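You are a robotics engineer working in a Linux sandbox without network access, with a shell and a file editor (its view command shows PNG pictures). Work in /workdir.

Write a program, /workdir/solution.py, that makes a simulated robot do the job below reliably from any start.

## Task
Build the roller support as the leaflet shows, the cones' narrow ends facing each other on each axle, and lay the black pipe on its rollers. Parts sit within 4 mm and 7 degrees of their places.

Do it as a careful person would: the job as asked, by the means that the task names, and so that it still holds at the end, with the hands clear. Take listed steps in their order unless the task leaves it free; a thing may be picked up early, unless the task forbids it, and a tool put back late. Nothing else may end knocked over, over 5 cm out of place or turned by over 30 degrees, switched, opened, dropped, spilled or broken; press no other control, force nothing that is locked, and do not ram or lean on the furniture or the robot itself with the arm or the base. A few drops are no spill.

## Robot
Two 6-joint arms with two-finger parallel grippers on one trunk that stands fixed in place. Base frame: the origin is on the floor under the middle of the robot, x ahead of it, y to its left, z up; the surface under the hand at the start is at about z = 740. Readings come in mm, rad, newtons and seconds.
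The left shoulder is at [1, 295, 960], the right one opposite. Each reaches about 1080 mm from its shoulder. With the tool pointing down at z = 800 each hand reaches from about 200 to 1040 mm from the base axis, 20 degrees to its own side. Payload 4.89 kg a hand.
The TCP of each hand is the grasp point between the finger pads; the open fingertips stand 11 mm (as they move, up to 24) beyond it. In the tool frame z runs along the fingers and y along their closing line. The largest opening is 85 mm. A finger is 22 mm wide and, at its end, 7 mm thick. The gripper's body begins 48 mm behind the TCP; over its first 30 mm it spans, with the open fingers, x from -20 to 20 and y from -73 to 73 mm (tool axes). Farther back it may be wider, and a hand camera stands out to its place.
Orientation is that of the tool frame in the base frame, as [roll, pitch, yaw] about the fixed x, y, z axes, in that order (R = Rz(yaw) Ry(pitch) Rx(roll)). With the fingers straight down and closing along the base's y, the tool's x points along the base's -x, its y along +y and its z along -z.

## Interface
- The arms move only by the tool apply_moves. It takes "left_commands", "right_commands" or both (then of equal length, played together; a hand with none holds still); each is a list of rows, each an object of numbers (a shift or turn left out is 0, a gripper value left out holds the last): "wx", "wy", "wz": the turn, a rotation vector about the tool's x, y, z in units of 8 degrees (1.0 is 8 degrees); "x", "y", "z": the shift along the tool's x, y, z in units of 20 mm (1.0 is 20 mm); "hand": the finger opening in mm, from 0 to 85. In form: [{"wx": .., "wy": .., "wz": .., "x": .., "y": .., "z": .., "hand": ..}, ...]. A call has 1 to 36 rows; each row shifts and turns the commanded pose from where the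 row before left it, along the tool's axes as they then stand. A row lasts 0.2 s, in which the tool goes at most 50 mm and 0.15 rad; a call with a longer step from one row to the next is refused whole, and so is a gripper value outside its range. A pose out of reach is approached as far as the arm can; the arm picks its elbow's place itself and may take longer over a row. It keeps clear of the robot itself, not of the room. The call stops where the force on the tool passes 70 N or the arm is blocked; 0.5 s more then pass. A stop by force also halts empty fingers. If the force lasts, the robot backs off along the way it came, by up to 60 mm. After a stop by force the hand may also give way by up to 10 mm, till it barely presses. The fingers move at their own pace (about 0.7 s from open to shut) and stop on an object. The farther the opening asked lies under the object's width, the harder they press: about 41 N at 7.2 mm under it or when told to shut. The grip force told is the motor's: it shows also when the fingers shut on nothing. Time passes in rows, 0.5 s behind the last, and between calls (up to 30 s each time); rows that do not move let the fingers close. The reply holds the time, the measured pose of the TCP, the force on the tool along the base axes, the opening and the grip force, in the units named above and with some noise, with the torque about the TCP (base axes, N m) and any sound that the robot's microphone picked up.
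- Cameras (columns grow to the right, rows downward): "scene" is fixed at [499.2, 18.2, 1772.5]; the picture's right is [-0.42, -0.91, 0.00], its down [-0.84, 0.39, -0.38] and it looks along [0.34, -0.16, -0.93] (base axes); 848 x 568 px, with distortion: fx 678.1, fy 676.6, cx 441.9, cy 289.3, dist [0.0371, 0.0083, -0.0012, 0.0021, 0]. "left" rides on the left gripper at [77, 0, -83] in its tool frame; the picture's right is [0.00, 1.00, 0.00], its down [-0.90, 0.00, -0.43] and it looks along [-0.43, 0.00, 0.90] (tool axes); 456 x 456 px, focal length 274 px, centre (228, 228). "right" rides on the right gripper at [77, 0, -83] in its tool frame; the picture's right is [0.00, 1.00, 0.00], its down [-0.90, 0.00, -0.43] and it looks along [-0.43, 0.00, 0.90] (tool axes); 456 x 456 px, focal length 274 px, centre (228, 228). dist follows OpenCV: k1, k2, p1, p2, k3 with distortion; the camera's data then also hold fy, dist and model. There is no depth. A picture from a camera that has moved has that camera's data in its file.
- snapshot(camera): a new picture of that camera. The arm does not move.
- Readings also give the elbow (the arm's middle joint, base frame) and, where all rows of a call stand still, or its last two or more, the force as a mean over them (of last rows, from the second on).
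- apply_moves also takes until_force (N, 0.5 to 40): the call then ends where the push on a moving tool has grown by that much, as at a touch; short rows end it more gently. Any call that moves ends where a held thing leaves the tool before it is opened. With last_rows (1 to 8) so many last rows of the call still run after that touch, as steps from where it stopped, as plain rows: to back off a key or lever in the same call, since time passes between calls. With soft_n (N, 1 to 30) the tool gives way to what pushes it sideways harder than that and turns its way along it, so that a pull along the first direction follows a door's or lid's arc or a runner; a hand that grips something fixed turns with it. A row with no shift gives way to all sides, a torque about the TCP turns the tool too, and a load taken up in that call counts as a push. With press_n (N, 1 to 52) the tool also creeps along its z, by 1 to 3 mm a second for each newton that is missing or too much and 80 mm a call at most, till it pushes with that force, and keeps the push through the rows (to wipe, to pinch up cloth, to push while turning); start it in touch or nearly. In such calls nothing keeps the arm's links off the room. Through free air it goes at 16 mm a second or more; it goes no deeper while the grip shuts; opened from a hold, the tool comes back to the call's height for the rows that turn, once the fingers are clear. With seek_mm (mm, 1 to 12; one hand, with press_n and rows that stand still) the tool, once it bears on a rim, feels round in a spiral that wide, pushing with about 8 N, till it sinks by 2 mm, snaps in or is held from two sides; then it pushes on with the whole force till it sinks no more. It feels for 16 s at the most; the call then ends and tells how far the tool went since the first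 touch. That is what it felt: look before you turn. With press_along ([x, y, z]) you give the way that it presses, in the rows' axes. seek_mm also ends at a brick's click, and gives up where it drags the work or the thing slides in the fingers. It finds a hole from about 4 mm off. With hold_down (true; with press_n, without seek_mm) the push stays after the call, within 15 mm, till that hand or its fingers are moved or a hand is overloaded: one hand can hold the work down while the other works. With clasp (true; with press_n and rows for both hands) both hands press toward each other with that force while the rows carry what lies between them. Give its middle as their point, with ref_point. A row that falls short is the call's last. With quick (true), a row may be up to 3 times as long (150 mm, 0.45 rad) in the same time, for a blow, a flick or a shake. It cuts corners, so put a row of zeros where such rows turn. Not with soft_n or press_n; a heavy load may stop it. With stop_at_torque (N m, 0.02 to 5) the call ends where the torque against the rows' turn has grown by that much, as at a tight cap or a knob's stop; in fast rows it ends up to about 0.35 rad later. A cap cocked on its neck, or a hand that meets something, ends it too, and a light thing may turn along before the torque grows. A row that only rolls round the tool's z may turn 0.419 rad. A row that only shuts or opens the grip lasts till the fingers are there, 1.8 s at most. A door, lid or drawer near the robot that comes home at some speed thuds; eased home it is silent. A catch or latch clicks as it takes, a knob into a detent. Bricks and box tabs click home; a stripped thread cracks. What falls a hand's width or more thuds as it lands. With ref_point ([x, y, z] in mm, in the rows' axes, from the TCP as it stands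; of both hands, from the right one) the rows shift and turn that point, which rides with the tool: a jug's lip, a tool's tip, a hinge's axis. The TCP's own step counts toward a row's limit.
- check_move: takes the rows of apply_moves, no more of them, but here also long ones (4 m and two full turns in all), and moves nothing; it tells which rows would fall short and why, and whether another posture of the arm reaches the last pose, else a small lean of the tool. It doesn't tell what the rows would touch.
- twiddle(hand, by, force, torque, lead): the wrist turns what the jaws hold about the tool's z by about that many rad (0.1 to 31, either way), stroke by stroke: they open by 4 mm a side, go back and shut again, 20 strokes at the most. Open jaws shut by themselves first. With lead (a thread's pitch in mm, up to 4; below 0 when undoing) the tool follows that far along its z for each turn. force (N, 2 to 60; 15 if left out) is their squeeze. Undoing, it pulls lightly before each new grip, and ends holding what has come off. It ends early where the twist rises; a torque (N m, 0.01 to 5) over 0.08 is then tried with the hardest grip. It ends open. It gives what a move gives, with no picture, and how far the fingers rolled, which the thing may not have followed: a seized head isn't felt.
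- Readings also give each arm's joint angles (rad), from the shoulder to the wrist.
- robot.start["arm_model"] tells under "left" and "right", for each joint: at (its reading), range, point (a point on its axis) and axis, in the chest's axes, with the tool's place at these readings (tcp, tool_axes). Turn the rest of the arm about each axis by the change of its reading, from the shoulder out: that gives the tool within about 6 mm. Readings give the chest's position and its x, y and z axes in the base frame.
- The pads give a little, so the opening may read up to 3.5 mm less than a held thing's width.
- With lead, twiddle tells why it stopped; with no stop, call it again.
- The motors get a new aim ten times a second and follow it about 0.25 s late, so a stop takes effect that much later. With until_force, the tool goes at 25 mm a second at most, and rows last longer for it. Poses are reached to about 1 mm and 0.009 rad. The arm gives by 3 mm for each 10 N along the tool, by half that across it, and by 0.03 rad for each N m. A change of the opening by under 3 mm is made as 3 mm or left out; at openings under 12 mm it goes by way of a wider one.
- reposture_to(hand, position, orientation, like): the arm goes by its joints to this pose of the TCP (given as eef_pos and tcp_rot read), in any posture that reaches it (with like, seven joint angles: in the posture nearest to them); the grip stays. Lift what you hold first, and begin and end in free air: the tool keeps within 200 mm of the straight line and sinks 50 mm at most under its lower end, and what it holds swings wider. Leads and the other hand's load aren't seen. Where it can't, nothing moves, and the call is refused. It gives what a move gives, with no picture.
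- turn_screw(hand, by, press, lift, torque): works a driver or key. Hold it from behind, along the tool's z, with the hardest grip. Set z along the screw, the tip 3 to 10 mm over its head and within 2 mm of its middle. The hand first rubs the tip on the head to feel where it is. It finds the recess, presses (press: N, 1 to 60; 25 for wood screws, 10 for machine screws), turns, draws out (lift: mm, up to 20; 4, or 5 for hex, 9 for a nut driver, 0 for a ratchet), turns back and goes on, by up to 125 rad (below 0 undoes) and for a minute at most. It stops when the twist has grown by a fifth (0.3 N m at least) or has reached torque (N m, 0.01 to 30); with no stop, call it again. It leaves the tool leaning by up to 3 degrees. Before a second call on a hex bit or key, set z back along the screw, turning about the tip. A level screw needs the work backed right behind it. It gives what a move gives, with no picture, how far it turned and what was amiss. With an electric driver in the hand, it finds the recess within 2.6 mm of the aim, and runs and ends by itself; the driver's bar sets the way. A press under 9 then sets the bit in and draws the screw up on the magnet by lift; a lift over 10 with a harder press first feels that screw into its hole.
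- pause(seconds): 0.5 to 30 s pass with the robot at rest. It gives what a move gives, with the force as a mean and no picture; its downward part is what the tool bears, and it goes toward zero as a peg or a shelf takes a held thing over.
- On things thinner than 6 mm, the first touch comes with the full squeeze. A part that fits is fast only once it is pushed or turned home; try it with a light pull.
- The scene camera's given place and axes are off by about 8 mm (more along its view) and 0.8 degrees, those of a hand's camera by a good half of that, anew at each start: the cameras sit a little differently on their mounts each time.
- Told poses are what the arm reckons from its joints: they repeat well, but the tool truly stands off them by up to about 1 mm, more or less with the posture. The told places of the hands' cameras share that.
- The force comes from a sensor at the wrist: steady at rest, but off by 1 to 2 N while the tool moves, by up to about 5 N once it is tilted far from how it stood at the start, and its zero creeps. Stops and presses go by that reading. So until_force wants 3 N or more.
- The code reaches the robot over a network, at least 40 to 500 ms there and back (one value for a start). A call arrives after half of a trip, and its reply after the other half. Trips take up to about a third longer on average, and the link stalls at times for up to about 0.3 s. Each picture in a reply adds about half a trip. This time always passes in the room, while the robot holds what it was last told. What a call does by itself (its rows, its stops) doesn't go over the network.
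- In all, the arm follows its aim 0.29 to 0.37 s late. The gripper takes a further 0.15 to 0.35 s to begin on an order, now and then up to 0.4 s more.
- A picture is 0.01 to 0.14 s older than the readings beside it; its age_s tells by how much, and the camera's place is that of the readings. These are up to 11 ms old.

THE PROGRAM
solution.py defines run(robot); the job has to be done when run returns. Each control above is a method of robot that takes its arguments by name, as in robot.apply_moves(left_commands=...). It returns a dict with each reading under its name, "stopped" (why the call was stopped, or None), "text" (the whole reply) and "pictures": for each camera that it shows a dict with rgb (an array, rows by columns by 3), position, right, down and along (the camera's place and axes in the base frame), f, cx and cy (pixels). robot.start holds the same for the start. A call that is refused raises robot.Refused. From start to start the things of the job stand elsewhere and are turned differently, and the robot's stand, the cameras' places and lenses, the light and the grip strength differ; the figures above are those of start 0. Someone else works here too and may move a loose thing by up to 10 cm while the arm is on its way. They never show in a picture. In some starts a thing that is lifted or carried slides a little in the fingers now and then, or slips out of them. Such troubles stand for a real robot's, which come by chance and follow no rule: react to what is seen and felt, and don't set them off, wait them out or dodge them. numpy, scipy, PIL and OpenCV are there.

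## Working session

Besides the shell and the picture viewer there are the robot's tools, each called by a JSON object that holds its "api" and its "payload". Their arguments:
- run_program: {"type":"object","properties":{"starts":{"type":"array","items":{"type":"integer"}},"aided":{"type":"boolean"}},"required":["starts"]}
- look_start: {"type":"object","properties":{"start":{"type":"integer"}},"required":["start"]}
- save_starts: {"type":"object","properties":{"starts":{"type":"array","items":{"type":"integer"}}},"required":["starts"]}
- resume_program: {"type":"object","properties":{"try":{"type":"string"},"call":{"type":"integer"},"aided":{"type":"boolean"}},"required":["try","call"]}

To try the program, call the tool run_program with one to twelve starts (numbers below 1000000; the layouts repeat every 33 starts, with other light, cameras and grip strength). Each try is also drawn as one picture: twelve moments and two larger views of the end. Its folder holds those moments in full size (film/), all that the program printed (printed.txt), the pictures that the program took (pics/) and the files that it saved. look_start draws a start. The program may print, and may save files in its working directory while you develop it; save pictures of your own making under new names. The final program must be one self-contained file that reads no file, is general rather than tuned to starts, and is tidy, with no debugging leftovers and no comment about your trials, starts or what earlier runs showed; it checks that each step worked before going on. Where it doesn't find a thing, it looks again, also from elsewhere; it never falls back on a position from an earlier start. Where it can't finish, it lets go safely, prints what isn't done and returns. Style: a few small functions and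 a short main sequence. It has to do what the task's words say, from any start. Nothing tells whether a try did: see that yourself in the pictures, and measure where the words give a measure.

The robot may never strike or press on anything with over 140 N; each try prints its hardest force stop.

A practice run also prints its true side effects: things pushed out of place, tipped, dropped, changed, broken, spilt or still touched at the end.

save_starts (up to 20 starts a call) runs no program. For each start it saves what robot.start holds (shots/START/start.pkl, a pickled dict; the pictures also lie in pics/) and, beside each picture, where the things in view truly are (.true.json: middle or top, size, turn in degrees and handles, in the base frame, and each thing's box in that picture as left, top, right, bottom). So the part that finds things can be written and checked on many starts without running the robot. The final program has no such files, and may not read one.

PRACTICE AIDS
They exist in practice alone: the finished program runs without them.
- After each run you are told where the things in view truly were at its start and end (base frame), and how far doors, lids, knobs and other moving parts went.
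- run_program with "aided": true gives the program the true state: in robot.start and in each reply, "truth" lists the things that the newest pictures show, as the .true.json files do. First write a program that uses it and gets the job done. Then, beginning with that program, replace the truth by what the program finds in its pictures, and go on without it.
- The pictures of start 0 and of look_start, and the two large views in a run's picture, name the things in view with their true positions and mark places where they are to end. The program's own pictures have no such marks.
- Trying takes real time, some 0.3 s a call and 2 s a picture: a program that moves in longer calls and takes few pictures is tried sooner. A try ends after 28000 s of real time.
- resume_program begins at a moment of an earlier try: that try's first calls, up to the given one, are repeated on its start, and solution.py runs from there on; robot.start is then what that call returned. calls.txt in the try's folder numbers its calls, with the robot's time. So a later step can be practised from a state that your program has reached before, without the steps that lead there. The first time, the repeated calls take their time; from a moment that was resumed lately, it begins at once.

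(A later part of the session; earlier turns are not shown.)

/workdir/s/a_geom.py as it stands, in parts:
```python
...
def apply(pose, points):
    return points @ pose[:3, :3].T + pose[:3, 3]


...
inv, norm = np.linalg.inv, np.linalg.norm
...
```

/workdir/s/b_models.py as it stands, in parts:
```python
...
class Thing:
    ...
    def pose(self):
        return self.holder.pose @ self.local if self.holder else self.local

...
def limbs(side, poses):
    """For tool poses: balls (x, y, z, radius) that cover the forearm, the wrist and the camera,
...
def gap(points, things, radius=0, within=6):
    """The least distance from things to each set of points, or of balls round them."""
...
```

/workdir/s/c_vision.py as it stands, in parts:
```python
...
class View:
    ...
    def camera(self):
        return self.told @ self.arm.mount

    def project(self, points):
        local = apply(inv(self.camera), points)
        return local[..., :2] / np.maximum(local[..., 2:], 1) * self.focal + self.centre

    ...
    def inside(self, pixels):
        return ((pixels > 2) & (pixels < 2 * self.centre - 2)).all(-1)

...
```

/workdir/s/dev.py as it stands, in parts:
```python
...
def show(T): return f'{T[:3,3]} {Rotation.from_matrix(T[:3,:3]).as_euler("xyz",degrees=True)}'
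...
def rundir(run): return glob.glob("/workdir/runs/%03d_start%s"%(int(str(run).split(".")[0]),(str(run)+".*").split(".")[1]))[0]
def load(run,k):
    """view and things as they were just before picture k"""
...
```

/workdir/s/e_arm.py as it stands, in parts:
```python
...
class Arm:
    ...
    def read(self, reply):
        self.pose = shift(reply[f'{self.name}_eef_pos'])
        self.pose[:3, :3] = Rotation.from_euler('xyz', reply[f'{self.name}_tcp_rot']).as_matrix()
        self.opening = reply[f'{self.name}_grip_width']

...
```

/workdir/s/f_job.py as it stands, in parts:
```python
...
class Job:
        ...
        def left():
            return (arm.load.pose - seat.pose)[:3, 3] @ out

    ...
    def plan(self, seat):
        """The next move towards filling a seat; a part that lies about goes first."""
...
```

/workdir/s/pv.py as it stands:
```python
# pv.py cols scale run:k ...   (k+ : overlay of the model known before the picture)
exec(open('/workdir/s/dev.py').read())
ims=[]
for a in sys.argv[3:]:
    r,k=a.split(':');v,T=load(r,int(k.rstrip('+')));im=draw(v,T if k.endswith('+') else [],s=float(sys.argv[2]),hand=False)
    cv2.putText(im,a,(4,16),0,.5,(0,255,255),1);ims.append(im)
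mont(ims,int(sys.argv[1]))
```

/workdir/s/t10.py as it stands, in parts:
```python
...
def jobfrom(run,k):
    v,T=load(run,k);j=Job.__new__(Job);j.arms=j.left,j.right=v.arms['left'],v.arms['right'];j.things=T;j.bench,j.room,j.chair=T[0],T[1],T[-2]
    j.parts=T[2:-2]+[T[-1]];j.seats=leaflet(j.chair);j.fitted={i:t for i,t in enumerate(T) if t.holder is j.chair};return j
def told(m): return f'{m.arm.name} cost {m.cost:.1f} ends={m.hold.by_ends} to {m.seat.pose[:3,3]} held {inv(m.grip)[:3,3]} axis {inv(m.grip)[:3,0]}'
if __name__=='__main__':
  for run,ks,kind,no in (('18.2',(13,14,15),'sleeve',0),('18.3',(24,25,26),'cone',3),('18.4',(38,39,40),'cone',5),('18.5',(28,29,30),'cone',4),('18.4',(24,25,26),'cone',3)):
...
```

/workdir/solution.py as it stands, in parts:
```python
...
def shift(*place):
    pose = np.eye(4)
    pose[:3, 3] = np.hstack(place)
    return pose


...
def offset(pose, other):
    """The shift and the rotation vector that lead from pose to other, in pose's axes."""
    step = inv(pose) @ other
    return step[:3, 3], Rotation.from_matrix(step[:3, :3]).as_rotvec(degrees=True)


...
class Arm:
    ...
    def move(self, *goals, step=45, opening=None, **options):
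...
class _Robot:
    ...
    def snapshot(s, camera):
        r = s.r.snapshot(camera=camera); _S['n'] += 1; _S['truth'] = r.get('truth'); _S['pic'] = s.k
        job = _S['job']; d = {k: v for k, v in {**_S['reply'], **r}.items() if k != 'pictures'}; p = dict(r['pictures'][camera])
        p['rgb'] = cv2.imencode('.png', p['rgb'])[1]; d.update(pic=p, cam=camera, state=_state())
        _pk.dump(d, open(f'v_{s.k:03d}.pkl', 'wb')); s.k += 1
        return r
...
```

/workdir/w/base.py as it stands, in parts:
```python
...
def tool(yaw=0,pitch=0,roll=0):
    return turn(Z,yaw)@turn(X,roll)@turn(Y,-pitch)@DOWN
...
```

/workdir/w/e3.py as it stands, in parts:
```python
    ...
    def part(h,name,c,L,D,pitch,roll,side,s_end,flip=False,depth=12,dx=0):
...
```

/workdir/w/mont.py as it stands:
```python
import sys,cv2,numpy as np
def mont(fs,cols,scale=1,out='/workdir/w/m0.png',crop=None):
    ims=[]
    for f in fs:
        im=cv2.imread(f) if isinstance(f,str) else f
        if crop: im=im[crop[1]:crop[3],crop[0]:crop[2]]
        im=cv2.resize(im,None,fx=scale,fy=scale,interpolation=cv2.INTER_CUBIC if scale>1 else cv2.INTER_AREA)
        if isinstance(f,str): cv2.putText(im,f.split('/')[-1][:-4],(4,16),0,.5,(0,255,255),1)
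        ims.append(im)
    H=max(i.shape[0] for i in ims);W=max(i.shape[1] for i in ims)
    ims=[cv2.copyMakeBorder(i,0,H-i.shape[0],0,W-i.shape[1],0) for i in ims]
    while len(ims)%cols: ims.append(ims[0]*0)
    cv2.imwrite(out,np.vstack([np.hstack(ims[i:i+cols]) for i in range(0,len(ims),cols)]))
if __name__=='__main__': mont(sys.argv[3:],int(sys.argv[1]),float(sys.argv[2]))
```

View /workdir/runs/019_start0/film.png

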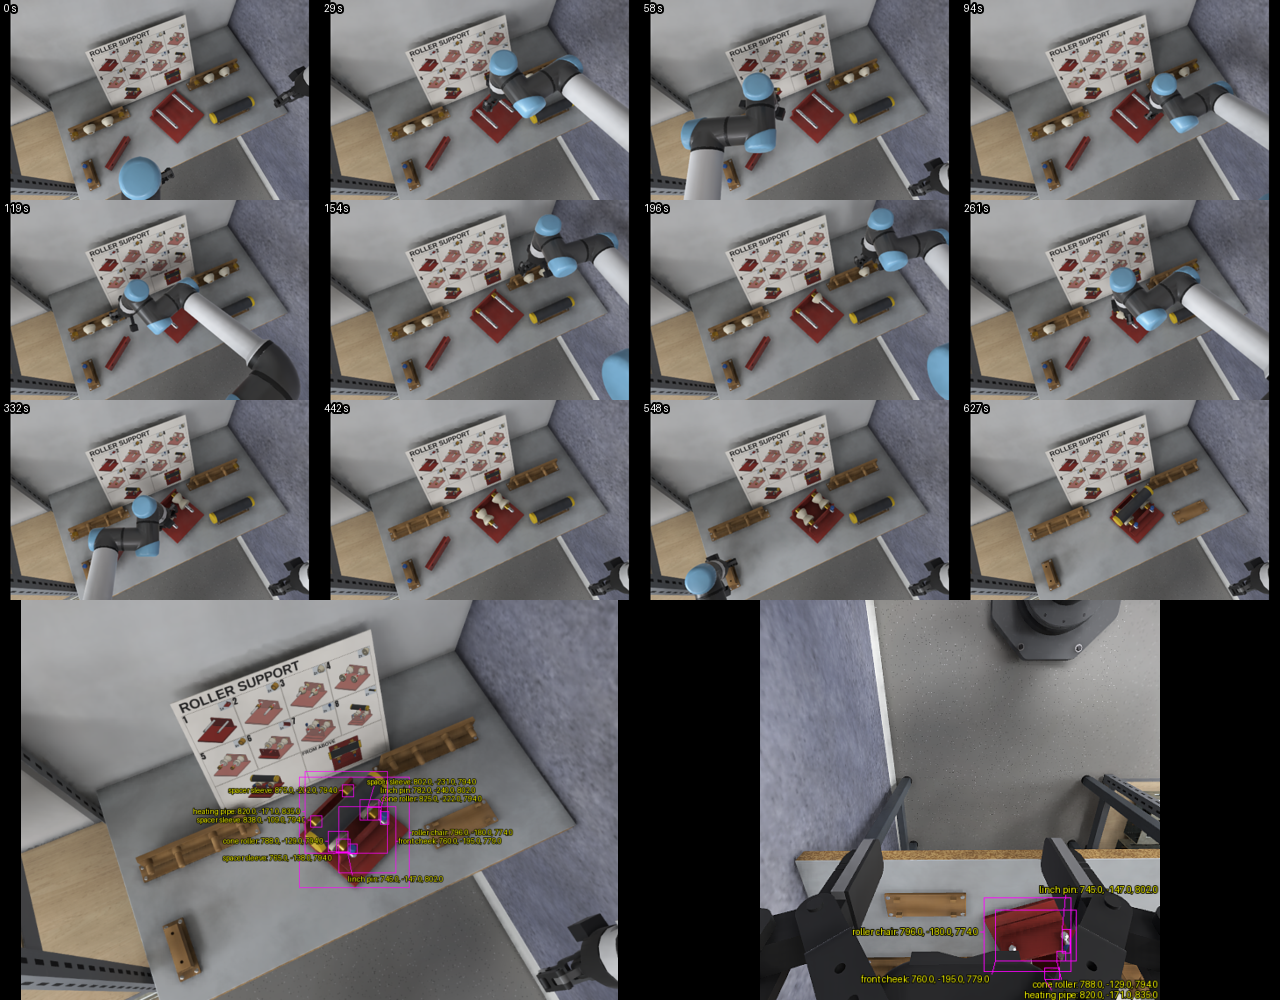

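```bash
cd /workdir/runs; cut -c1-260 019_start1/log.txt; echo; grep -n "PLAN\|STOP\|TROUBLE" 019_start2/log.txt | cut -c1-220 | head -40
```

```text
   4.7 c3   search p0 bench 0.6270270270270271 [897.4 -140.4 737.1 0 0 0.7]  0.3s
  12.2 c7   fit p2 bench 0.90 [-0.9 3.4 0 0 0 -0.5]  mount [-0.6 0.1 -2.6 0 0.5 0.5]
  12.2 c7   fit p2 bench 0.90 [-0.1 1.1 0 0 0 0.1]  mount [0.4 0.2 -2.6 0 0.5 0.4]
  12.2 c7   search p2 chair 0.8839009287925697 [748.1 -47.4 740.0 0 0 -83.6] err[-0.2 3.0 0.5] tilt0/0 2.8s
  12.2 c7   search p2 cheek 0.9570815450643777 [705.0 189.3 785.0 0 0 174.1] err[-1.4 3.4 0.5] tilt0/0 1.4s
  34.0 c13   fit p5 bench 0.88 [-0.6 -3.9 0 0 0 -0.2]  | chair 0.89 [3.2 -1.0 0 0 0 -0.2] err[-0.5 -0.2 0.5] tilt0/0 | cheek 0.88 [-0.9 3.1 0 0 0 -0.3] err[-0.9 0.3 0.5] tilt0/0 mount [-3.4 -0.6 -3.0 0 0.5 0.6]
  34.0 c13   fit p5 bench 0.88 [0 0 0 0 0 0]  | chair 0.89 [0 0 0 0 0 0] err[-0.5 -0.2 0.5] tilt0/0 | cheek 0.88 [0 0 0 0 0 0] err[-0.9 0.3 0.5] tilt0/0 mount [-3.4 -0.6 -2.9 0 0.5 0.6]
  57.6 c20   fit p8 bench 0.91 [1.6 -1.1 0 0 0 0.2]  | chair 0.83 [1.5 1.2 0 0 0 0.3] err[0.5 -1.5 0.5] tilt0/0 | cheek 0.96 [-0.5 2.0 0 0 0 0.2] err[-0.6 -1.8 0.5] tilt0/0 mount [-4.6 1.3 4.3 -0.3 0.9 -0.2]
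  57.6 c20   fit p8 bench 0.91 [1.0 0.4 0 0 0 0.3]  | chair 0.83 [0.3 0.6 0 0 0 0.3] err[0.8 -1.8 0.5] tilt0/0 | cheek 0.96 [0.4 0.5 0 0 0 0.3] err[-1.0 -2.3 0.5] tilt0/0 mount [-4.9 1.2 4.2 -0.3 1.1 -0.4]
  57.6 c20 PLAN sleeve right cost 2.0 from [890.8 -323.6 794.4] to [698.7 -49.1 795.0] held [-8.5 0 3.7] axis [-1.0 0 0] 2.4s
  71.2 c23   see p9 sleeve 0.78[-2.3 0 0 0 0 0] 0.75[-1.6 0.4 -0.7 0 1.2 0.9] -> err[-1.2 -0.2 0.4] tilt90/90
  96.1 c30   see p10 sleeve HELD 0.60[0.1 0 0.1 0 0 0]err[-0.6 0.8 -0.1] tilt89/90 0.69[1.6 0 -0.7 0 -0.4 0]err[-0.4 -0.7 -0.9] tilt89/90 -> 
  96.1 c30   see p10 chair 0.52[0.1 -0.1 0 0 0 0] 0.41[-0.2 -1.5 0 0 0 -0.5] -> err[0.7 -1.9 0.5] tilt0/0
 100.6 c32   see p11 sleeve HELD 0.76[0.1 0 0.1 0 0 0]err[-0.7 -0.1 -0.2] tilt89/90 0.78[0.8 0 -0.5 0 -0.2 0]err[-0.6 -0.8 -0.7] tilt89/90 -> 
 111.0 c35   STOP right row 5 (right hand): the force on the tool changed by as muc [696.8, -37.9, 799.1] F [-1.4, 0.7, -1.4] w 22.9
 111.0 c35   slide True F [-1.4, 0.7, -1.4] off [-2.7 -0.5 0.2] axis [1.0 0 0]
 116.2 c39   see p12 sleeve 0.60[-0.3 0.1 0 0 0 0] 0.54[2.7 0.9 -0.8 0 -0.2 1.3] -> err[0.1 0.8 1.2] tilt90/90
 116.2 c39 PLAN sleeve left cost 2.7 from [886.0 42.7 794.4] to [797.1 -37.6 795.0] held [-8.4 0 4.8] axis [-1.0 0 0.1] 2.4s
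 128.1 c42   see p13 sleeve 0.56[0.2 0 0 0 0 0] 0.66[0.6 0.3 -0.4 0 -2.1 2.6] -> err[-1.0 -0.9 0.4] tilt90/90
 144.1 c48   see p14 sleeve HELD 0.08[0 0 0 0 0 0]err[-4.8 -2.9 15.2] tilt102/90 0.16[0.2 0 -2.1 0 -0.4 0]err[-4.1 -3.1 13.2] tilt102/90 -> 
 144.1 c48   see p14 chair 0.59[0.3 0.7 0 0 0 -0.2] 0.61[0.5 1.0 0 0 0 -0.1] -> err[0.9 -2.1 0.5] tilt0/0
 149.0 c50   see p15 sleeve HELD 0.07[0 0 0 0 0 0]err[-5.3 -2.3 15.2] tilt102/90 0.28[1.4 0 -2.8 0 0.5 0]err[-4.3 -3.6 12.5] tilt102/90 -> 
 159.7 c53   STOP left row 7 (left hand): the force on the tool changed by as much [816.0, -27.8, 803.9] F [1.1, 0.1, 1.4] w 23.1
 159.7 c53   slide True F [1.1, 0.1, 1.4] off [0.9 20.6 4.7] axis [1.0 0 0]
 164.7 c57   see p16 sleeve 0.09[-2.5 0 0 0 0 0] 0.18[-1.6 0.6 -0.2 0 -0.2 -0.3] -> err[3.5 5.5 37.7] tilt90/90
 164.7 c57  TROUBLE in measure Missing the sleeve is not where it was
 176.4 c62   search p18 sleeve 0.4 [684.9 -74.6 749.0 -0.8 90.0 0.8] err[-2.1 -0.6 -45.0] tilt90/180 0.7s
 192.3 c68   search p21 sleeve 0.5945945945945946 [814.3 -41.9 762.0 0 0 98.3] err[-0.7 0.1 0] tilt90/90 1.2s
 192.3 c68  TROUBLE in plan Trouble no hand can bring a sleeve

10:  57.8 c20 PLAN sleeve right cost 2.2 from [935.9 -373.1 794.4] to [731.1 -194.2 795.0] held [-8.4 0 4.8] axis [-1.0 0 0.1] 3.3s
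15: 109.5 c35   STOP right row 9 (right hand): the force on the tool changed by as muc [733.2, -185.9, 798.2] F [0.5, 1.2, -0.9] w 23.6
18: 114.3 c39 PLAN sleeve right cost 3.4 from [939.0 -7.0 794.4] to [830.2 -209.6 795.0] held [-8.4 0 4.8] axis [-1.0 0 0.1] 3.3s
23: 154.1 c52   STOP right row 8 (right hand): the force on the tool changed by as muc [832.1, -201.0, 798.3] F [-1.0, 2.1, 0.4] w 23.6
26: 159.0 c56 PLAN cone right cost 0.5 from [929.5 -435.5 794.4] to [735.5 -170.5 795.0] held [6.9 0 0.4] axis [-1.0 0 0.1] 0.5s
31: 202.6 c70   STOP right row 10 (right hand): the force on the tool changed by as mu [735.3, -177.7, 796.2] F [-0.1, 1.9, 0.3] w 49.8
34: 206.9 c74 PLAN cone right cost 0.3 from [931.2 -515.1 794.4] to [834.1 -185.9 795.0] held [6.9 0 -5.6] axis [-1.0 0 0.1] 0.4s
39: 251.4 c88   STOP right row 9 (right hand): the force on the tool changed by as muc [833.7, -193.2, 790.3] F [0.1, 1.6, -0.2] w 49.0
42: 256.5 c92 PLAN cone left cost 1.9 from [934.0 54.9 794.4] to [740.1 -140.5 795.0] held [3.9 0 -5.7] axis [-1.0 0 0.3] 1.0s
47: 303.2 c107   STOP left row 9 (left hand): the force on the tool changed by as much [741.0, -136.4, 791.7] F [0.7, 0.7, 0.4] w 49.8
50: 307.7 c111 PLAN cone left cost 4.0 from [932.0 135.3 794.4] to [838.8 -155.9 795.0] held [6.8 0 4.5] axis [-1.0 0 0.3] 1.4s
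55: 348.8 c125   STOP left row 10 (left hand): the force on the tool changed by as muc [837.2, -151.5, 800.5] F [-0.8, 0.1, 1.5] w 49.0
58: 353.4 c129 PLAN sleeve right cost 2.2 from [934.7 -576.7 794.4] to [743.9 -116.5 795.0] held [-8.4 0 -1.2] axis [-1.0 0 0.1] 1.5s
63: 405.1 c145   STOP right row 8 (right hand): the force on the tool changed by as muc [744.5, -109.4, 793.0] F [0.3, 1.6, 0.0] w 23.2
66: 410.0 c149 PLAN sleeve left cost 5.8 from [940.0 196.8 794.4] to [842.5 -132.3 795.0] held [-8.2 0 19.9] axis [-1.0 0 0.3] 1.7s
68: 429.8 c154  TROUBLE in take Trouble the sleeve could not be taken
69: 433.0 c156 PLAN sleeve left cost 5.8 from [938.1 197.3 794.4] to [842.5 -132.3 795.0] held [-8.2 0 19.9] axis [-1.0 0 0.3] 1.7s
71: 442.9 c160  TROUBLE in take Trouble the sleeve could not be taken
72: 446.4 c162 PLAN sleeve left cost 5.8 from [938.1 197.2 794.3] to [842.5 -132.3 795.0] held [-8.2 0 19.9] axis [-1.0 0 0.3] 1.8s
74: 455.6 c166  TROUBLE in take Trouble the sleeve could not be taken
75: 458.9 c168 PLAN sleeve left cost 5.9 from [938.3 197.0 794.3] to [842.5 -132.3 795.0] held [-8.2 0 19.9] axis [-1.0 0 0.3] 1.7s
77: 468.7 c172  TROUBLE in take Trouble the sleeve could not be taken
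78: 472.2 c174 PLAN sleeve left cost 5.9 from [938.2 197.3 794.3] to [842.5 -132.3 795.0] held [-8.2 0 19.9] axis [-1.0 0 0.3] 1.8s
80: 482.6 c178  TROUBLE in take Trouble the sleeve could not be taken
81: 486.1 c180 PLAN sleeve left cost 5.9 from [938.1 197.1 794.2] to [842.5 -132.3 795.0] held [-8.2 0 19.9] axis [-1.0 0 0.3] 1.8s
83: 496.0 c184  TROUBLE in take Trouble the sleeve could not be taken
84: 499.5 c186 PLAN sleeve left cost 5.9 from [938.1 197.2 794.2] to [842.5 -132.3 795.0] held [-8.2 0 19.9] axis [-1.0 0 0.3] 1.8s
86: 509.4 c190  TROUBLE in take Trouble the sleeve could not be taken
87: 512.9 c192 PLAN sleeve left cost 5.9 from [938.1 197.1 794.2] to [842.5 -132.3 795.0] held [-8.2 0 19.9] axis [-1.0 0 0.3] 1.9s
89: 522.7 c196  TROUBLE in take Trouble the sleeve could not be taken
90: 525.9 c198  TROUBLE in fill Trouble a sleeve could not be fitted
```

```bash
cd /workdir/runs; sed -n 64,72p 019_start2/log.txt | cut -c1-250; sed -n 148,160p 019_start2/calls.txt | cut -c1-300; cd ../s; python3 pv.py 3 1 19.1:13+ 19.1:14+ 19.1:15+ 19.1:16+ 19.1:19 19.1:21
```

```text
 405.1 c145   slide True F [0.3, 1.6, 0.0] off [-0.4 -0.1 0.1] axis [1.0 0 0]
 410.0 c149   see p36 sleeve 0.73[-0.9 0.1 0 0 0 0] 0.86[0.7 0.3 -1.6 0 0.3 0] -> err[-0.2 0.8 -0.5] tilt90/91
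 410.0 c149 PLAN sleeve left cost 5.8 from [940.0 196.8 794.4] to [842.5 -132.3 795.0] held [-8.2 0 19.9] axis [-1.0 0 0.3] 1.7s
 423.2 c152   see p37 sleeve 0.84[-0.2 0 0 0 0 0] 0.86[0.3 0.4 -0.7 0 0 1.7] -> err[0.1 0.3 0.4] tilt90/90
 429.8 c154  TROUBLE in take Trouble the sleeve could not be taken
 433.0 c156 PLAN sleeve left cost 5.8 from [938.1 197.3 794.4] to [842.5 -132.3 795.0] held [-8.2 0 19.9] axis [-1.0 0 0.3] 1.7s
 436.3 c158   see p38 sleeve 0.86[0.1 0 0 0 0 0.1] 0.86[0.6 0.2 -0.8 0 0.5 1.2] -> err[0.1 0.2 0.3] tilt90/90
 442.9 c160  TROUBLE in take Trouble the sleeve could not be taken
 446.4 c162 PLAN sleeve left cost 5.8 from [938.1 197.2 794.3] to [842.5 -132.3 795.0] held [-8.2 0 19.9] axis [-1.0 0 0.3] 1.8s
148 410.0 s apply_moves
149 410.1 s snapshot
150 417.6 s apply_moves
151 423.2 s apply_moves
152 423.3 s snapshot
153 425.3 s apply_moves
154 429.8 s apply_moves
155 431.3 s apply_moves
156 433.0 s apply_moves
157 436.3 s apply_moves
158 436.4 s snapshot
159 438.4 s apply_moves
160 442.9 s apply_moves
```

View /workdir/w/m0.png

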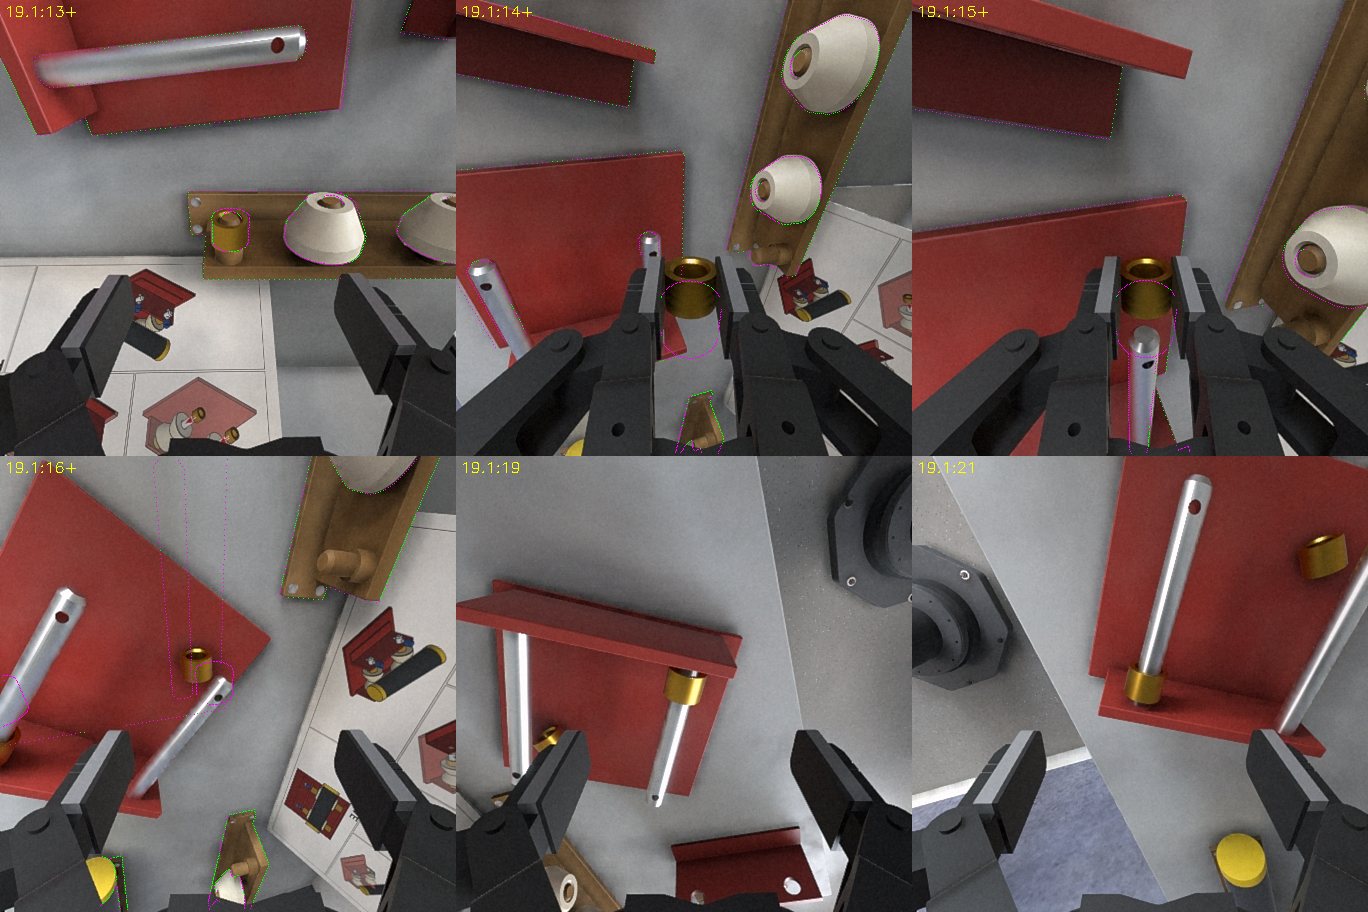

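```bash
cd /workdir/s; python3 - <<'E'
exec(open('dev.py').read())
exec(open('t10.py').read().split("if __name__")[0])
j=jobfrom('19.2',38)
v,T=load('19.2',38)
print(v.d['text'][:1500])
m=j.plan(j.seats[7]); tool=m.part.pose@m.pick@m.grip
print(show(tool), limbs(1,tool)[1:], told(m))
print(limbs(1,tool)[0])
print(show(j.left.pose))
pickle.dump((tool,),open('/workdir/w/tool.pkl','wb'))
print(repr(tool.round(4).tolist()))
E
```

```text
taken
[924.96 188.76 809.18] [149.13  12.96 172.15] (np.float64(51.213406558306815), np.float64(-7.816586553683126)) left cost 5.8 ends=False to [ 842.47 -132.3   795.  ] held [-8.21  0.   19.91] axis [-0.97  0.    0.26]
[[ 438.8   313.85 1120.99   44.  ]
 [ 483.74  302.12 1105.39   44.  ]
 [ 528.69  290.38 1089.79   44.  ]
 [ 573.63  278.64 1074.19   44.  ]
 [ 618.57  266.91 1058.59   44.  ]
 [ 663.52  255.17 1042.99   44.  ]
 [ 708.46  243.44 1027.39   44.  ]
 [ 753.4   231.7  1011.78   44.  ]
 [ 798.35  219.97  996.18   44.  ]
 [ 803.4   239.32  996.18   44.  ]
 [ 784.65  193.57  995.16   44.  ]
 [ 765.89  147.83  994.13   44.  ]
 [ 747.14  102.08  993.1    44.  ]
 [ 766.26   97.09  996.18   44.  ]
 [ 811.45   79.79 1012.26   44.  ]
 [ 856.64   62.48 1028.33   44.  ]
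 [ 861.86   72.12 1011.6    42.  ]
 [ 873.77   94.13  973.4    42.  ]
 [ 885.68  116.14  935.2    42.  ]
 [ 897.58  138.15  897.01   42.  ]
 [ 818.13  154.29  869.58   25.  ]
 [ 835.29  142.86  889.26   25.  ]
 [ 852.45  131.43  908.95   25.  ]
 [ 941.37  134.71  902.69   26.  ]]
[913.1 167.2 884.7] [149.31  12.89 172.17]
[[-0.9654, 0.0032, 0.2608, 924.9646], [0.1331, 0.866, 0.482, 188.7611], [-0.2243, 0.5, -0.8365, 809.1751], [0.0, 0.0, 0.0, 1.0]]
```

```bash
cd /workdir/s; cat a_*.py b_*.py c_*.py d_*.py e_*.py > ../solution.py; cat >> ../solution.py <<'E'

def run(robot):
    arm = Arm(robot, 'left')
    tool = np.array([[-0.9654, 0.0032, 0.2608, 924.9646], [0.1331, 0.866, 0.482, 188.7611], [-0.2243, 0.5, -0.8365, 809.1751], [0.0, 0.0, 0.0, 1.0]])
    tool[:3,:3] = Rotation.from_matrix(tool[:3,:3]).as_matrix()
    f = robot.apply_moves
    class R:
        def apply_moves(s, **k):
            try: print('CHECK', robot.check_move(left_commands=k['left_commands'])['text'][:600])
            except Exception as e: print(e)
            r = f(**k); print(r['text'][:900]); return r
    arm.robot = R()
    print(arm.move(tool @ shift(0,0,-45), tool, step=5, until_force=10), offset(tool, arm.pose))
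    robot.snapshot(camera='scene')
E
```

```text
(no output)
```

{"api": "resume_program", "payload": {"try": "019_start2", "call": 153, "aided": true}}

```text
start 2: the program ran to its end; ended at 430 s after 3 calls; force stops 0; side effects: none; picture: runs/020_start2/film.png
truly, at the start (base frame, mm): roller chair middle [791.0, -138.0, 774.0], turned 171.0 degrees; spacer sleeve middle [938.0, 197.0, 794.0], turned -90.0 degrees; cone roller middle [932.0, 135.0, 794.0], turned -90.0 degrees; cone roller middle [932.0, 55.0, 794.0], turned -90.0 degrees; spacer sleeve middle [937.0, -7.0, 794.0], turned -90.0 degrees; linch pin middle [740.0, 200.0, 774.0], turned -90.0 degrees; spacer sleeve middle [937.0, -373.0, 794.0], turned -90.0 degrees; cone roller middle [931.0, -435.0, 794.0], turned -90.0 degrees; cone roller middle [931.0, -515.0, 794.0], turned -90.0 degrees; spacer sleeve middle [937.0, -577.0, 794.0], turned -90.0 degrees; linch pin middle [800.0, 200.0, 774.0], turned -90.0 degrees; front cheek middle [780.0, 61.0, 769.0], turned -45.0 degrees; heating pipe middle [765.0, -460.0, 770.0], turned -180.0 degrees
truly, at the end (base frame, mm): roller chair middle [791.0, -138.0, 774.0], turned 171.0 degrees; spacer sleeve middle [938.0, 197.0, 794.0], turned -90.0 degrees; cone roller middle [839.0, -157.0, 794.0], turned -9.0 degrees; cone roller middle [740.0, -142.0, 794.0], turned -9.0 degrees; spacer sleeve middle [831.0, -210.0, 794.0], turned 171.0 degrees; linch pin middle [740.0, 200.0, 774.0], turned -90.0 degrees; spacer sleeve middle [732.0, -195.0, 794.0], turned 171.0 degrees; cone roller middle [735.0, -171.0, 794.0], turned 171.0 degrees; cone roller middle [834.0, -186.0, 794.0], turned 171.0 degrees;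 spacer sleeve middle [744.0, -118.0, 794.0], turned 171.0 degrees; front cheek middle [780.0, 61.0, 769.0], turned -45.0 degrees; heating pipe middle [765.0, -460.0, 770.0], turned -180.0 degrees; leaflet middle [1092.0, -190.0, 873.0], turned -90.0 degrees
CHECK every row is in reach
time_s: 429.9
left_eef_pos: [924.0, 182.4, 814.6]
left_tcp_rot: [2.601, 0.232, 3.004]
left_force: [-0.3, -0.2, 1.2]
left_ft_torque: [-0.04, 0.01, -0.05]
left_grip_width: 30.8
left_grasp_force: 0.1
left_joint angles: [0.262, 1.18, 0.0, 0.705, 2.042, 2.135, 0.143]
left_elbow: [437.7, 311.1, 1122.0]
right_eef_pos: [399.9, -341.2, 1000.2]
right_tcp_rot: [-3.138, 0.004, -3.138]
right_force: [-0.3, 0.1, 0.5]
right_ft_torque: [0.01, -0.02, 0.0]
right_grip_width: 85.1
right_grasp_force: 0.0
right_joint angles: [-0.159, -0.367, 0.0, 2.234, 1.871, 1.576, -0.162]
right_elbow: [-89.1, -388.8, 1357.0]
left joints allow a turn about the tool's z of: [3.142, -2.793]
the left forearm leant on something, up to 40 N
chest position: [-0.6, -0.9, 960.1]
chest axes: [[1.0, 0.0, 0.0007], [0.0, 1.0, 0.0012], [-0.0007, -0.0012, 1.0]]
hardest press of base, trunk or arm so far: 37 N
False (array([-1.13217506, -2.79939575, -7.85526253]), array([-0.09646117, -0.3009459 , -0.14133857]))
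```

```bash
cd /workdir/runs/020_start2; ls -R . | head -30; grep -l "leant" ../*/*.txt | head; cd /workdir/s; python3 - <<'E'
import pickle,glob
for f in sorted(glob.glob('/workdir/runs/01[5-9]*/v_*.pkl')):
    d=pickle.load(open(f,'rb'))
E
sed -n 1,12p /workdir/runs/020_start2/calls.txt
```

```text
.:
calls.txt
film
film.png
pics
printed.txt
solution.py

./film:
00_0s.png
01_29s.png
02_48s.png
03_81s.png
04_107s.png
05_139s.png
06_165s.png
07_206s.png
08_249s.png
09_314s.png
10_372s.png
11_430s.png

./pics:
194_scene.json
194_scene.png
../020_start2/printed.txt
1 2.7 s apply_moves
2 5.6 s apply_moves
3 5.8 s snapshot
4 9.3 s apply_moves
5 9.4 s snapshot
6 13.2 s apply_moves
7 13.3 s snapshot
8 23.9 s apply_moves
9 24.0 s snapshot
10 29.2 s apply_moves
11 29.3 s snapshot
12 34.6 s apply_moves
```

View /workdir/runs/020_start2/film.png

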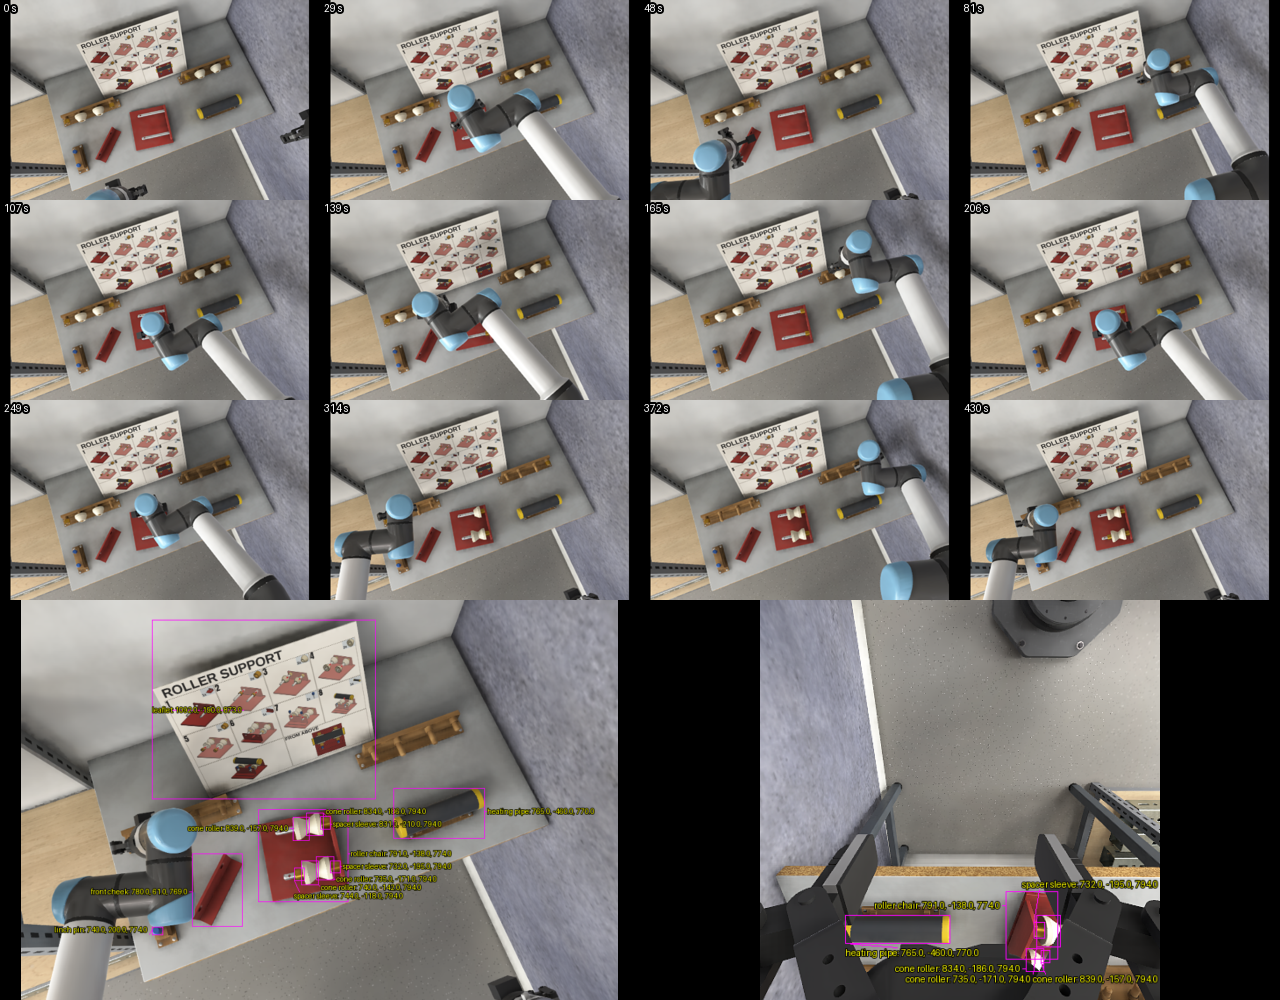

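```bash
cd /workdir/s; cat /workdir/runs/020_start2/pics/194_scene.json | head -c 600; echo; python3 - <<'E'
exec(open('dev.py').read())
ims=[]
for run,k in (('19.2',2),('19.2',6),('19.2',7),('19.2',8),('19.2',37),('19.2',29)):
    v,T=load(run,k);im=np.clip(v.rgb[...,::-1],0,255).astype(np.uint8).copy()
    room=T[1]
    for z in (0,100,200,300):
        for a,b in (((-200,495,z),(400,495,z)),((-200,495,z),(-200,900,z)),((-200,495,z),(-200,495,z+100))):
            P=apply(room.pose,np.linspace(a,b,60));L=apply(inv(v.camera),P)
            for u in v.project(P[L[:,2]>20]): cv2.circle(im,tuple(int(x) for x in np.clip(u,-999,999)),1,(0,255,0),-1)
    cv2.putText(im,f'{run}:{k}',(4,16),0,.5,(0,255,255),1);ims.append(im)
mont(ims,3)
E
```

```text
{"position": [575.6, -145.3, 1815.2], "right": [-0.3582, -0.9336, 0.0], "down": [-0.8971, 0.3442, -0.277], "along": [0.2586, -0.0992, -0.9609], "f": 685.4, "cx": 441.9, "cy": 289.3, "fy": 683.9, "dist": [0.0371, 0.0083, -0.0012, 0.0021, 0], "model": "radial", "age_s": 0.065}
```

View /workdir/w/m0.png

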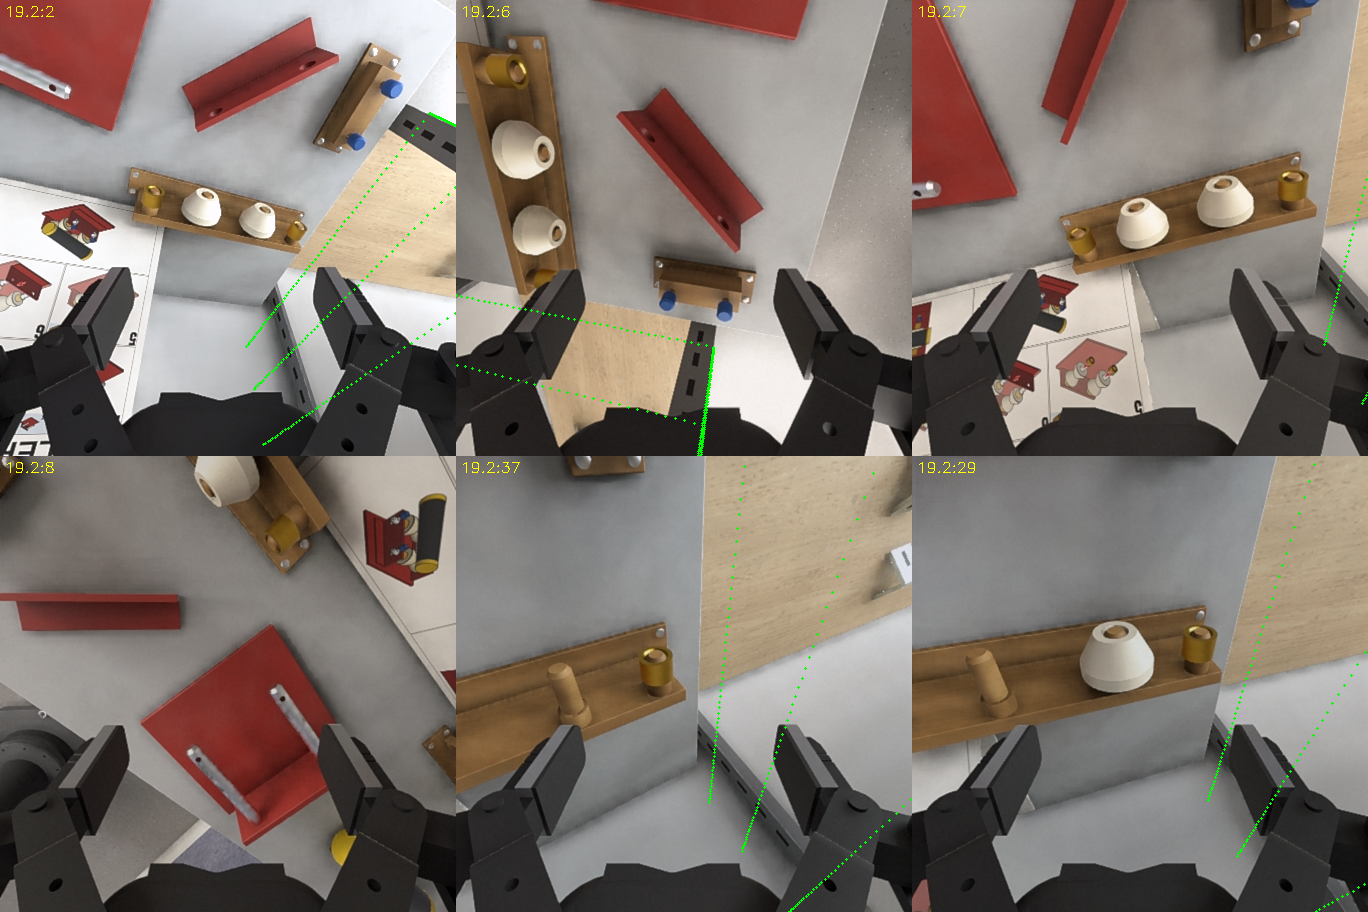

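View /workdir/runs/020_start2/pics/194_scene.png

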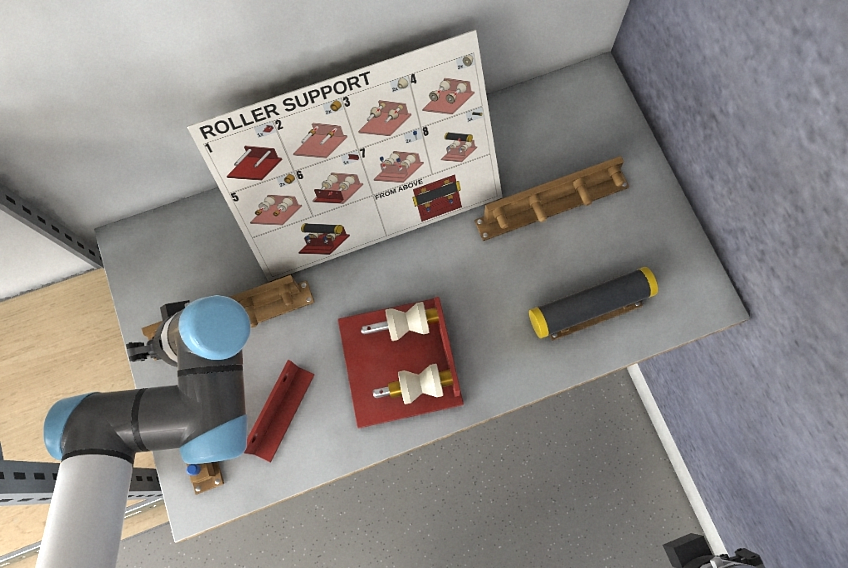

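```bash
cd /workdir/s; python3 - <<'E'
exec(open('dev.py').read())
c=json.load(open('/workdir/runs/020_start2/pics/194_scene.json'));im=cv2.imread('/workdir/runs/020_start2/pics/194_scene.png')
R=np.array([c['right'],c['down'],c['along']])
def pr(P):
    L=(P-c['position'])@R.T;u=L[...,:2]/L[...,2:];r=(u**2).sum(-1,keepdims=True);return u*(1+.0371*r+.0083*r*r)*c['f']+[c['cx'],c['cy']],L[...,2]
T=shift(924.0,182.4,814.6);T[:3,:3]=Rotation.from_euler('xyz',[2.601,.232,3.004]).as_matrix()
B=limbs(1,T)[0];U,D=pr(B[:,:3]);im=cv2.resize(im,None,fx=2,fy=2)
for u,d,b in zip(U,D,B): cv2.circle(im,tuple((2*u).astype(int).tolist()),int(2*b[3]*c['f']/d),(0,255,0),1)
v,Th=load('19.2',38);room=Th[1];print(room.pose[:3,3])
P=apply(room.pose,np.linspace((-200,495,0),(-200,495,500),30))
for u in pr(P)[0]: cv2.circle(im,tuple((2*u).astype(int).tolist()),2,(0,0,255),-1)
cv2.imwrite('/workdir/w/m0.png',im[500:,:800])
print(gap(B[None,:,:3].swapaxes(0,1),[room],B[:,3][:,None],60))
s=pickle.load(open('/workdir/shots/2/start.pkl','rb'));print(json.dumps(s['arm_model']['left'],default=str)[:1500])
E
```

```text
[ 945.6  -189.76  740.  ]
[60.   60.   60.   60.   60.   55.93 32.52 36.04 47.97 28.64 60.   60.   60.   60.   60.   60.   60.   60.   60.   60.   60.   60.   60.   60.  ]
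{"at": [0.47892, 0.35552, 0.0, 1.39749, 1.75301, 1.5708, 0.47805], "range": [[-2.96706, 2.96706], [-1.65806, 1.95477], [0.0, 0.0], [0.03491, 2.86234], [-1.15192, 4.76475], [-2.96706, 2.96706], [-3.05433, 3.05433]], "point": [[60.0, 420.0, 0.0], [-3.6, 297.5, 0.0], [-3.6, 297.5, 0.0], [188.1, 345.6, 398.4], [530.2, 167.9, 327.3], [471.7, 55.2, 327.3], [560.4, 9.1, 227.3]], "axis": [[0.0, 0.0, -1.0], [0.4608, 0.8875, 0.0], [0.0, 0.0, 0.0], [0.4608, 0.8875, 0.0], [-0.4608, -0.8875, 0.0], [0.8875, -0.4608, -0.0001], [0.0001, 0.0, 1.0]], "slides": [false, false, false, false, false, false, false], "tcp": [560.4, 9.1, 85.3], "tool_axes": [[-1.0, 0.0009, 0.0001], [0.0009, 1.0, 0.0], [-0.0001, 0.0, -1.0]]}
```

View /workdir/w/m0.png

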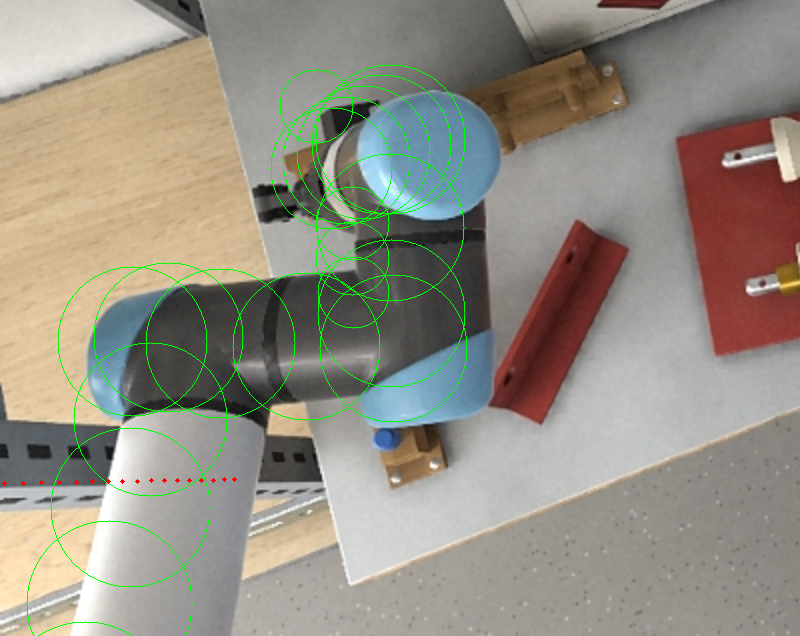

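```bash
cd /workdir/s; python3 - <<'E'
exec(open('dev.py').read())
ims=[]
for run in ('19.0','19.4','19.2'):
  for f in sorted(glob.glob(rundir(run)+'/v_*.pkl')):
    k=int(f[-7:-4]);v,T=load(run,k)
    if len(T)<2 or k<2: continue
    room=T[1]
    P=apply(room.pose,np.linspace((-200,495,-50),(-200,495,500),200));L=apply(inv(v.camera),P);U=v.project(P[L[:,2]>20])
    ins=v.inside(U)&(U[:,1]<400)
    if ins.sum()>8:
        im=np.clip(v.rgb[...,::-1],0,255).astype(np.uint8).copy()
        for u in U[::2]: cv2.circle(im,tuple(int(x) for x in np.clip(u,-999,999)),1,(0,255,0),-1)
        c=apply(inv(room.pose),v.camera[:3,3]);cv2.putText(im,f'{run}:{k} {c.round()}',(4,16),0,.5,(0,255,255),1);ims.append(im)
print(len(ims));mont(ims[:9],3)
E
```

```text
17
```

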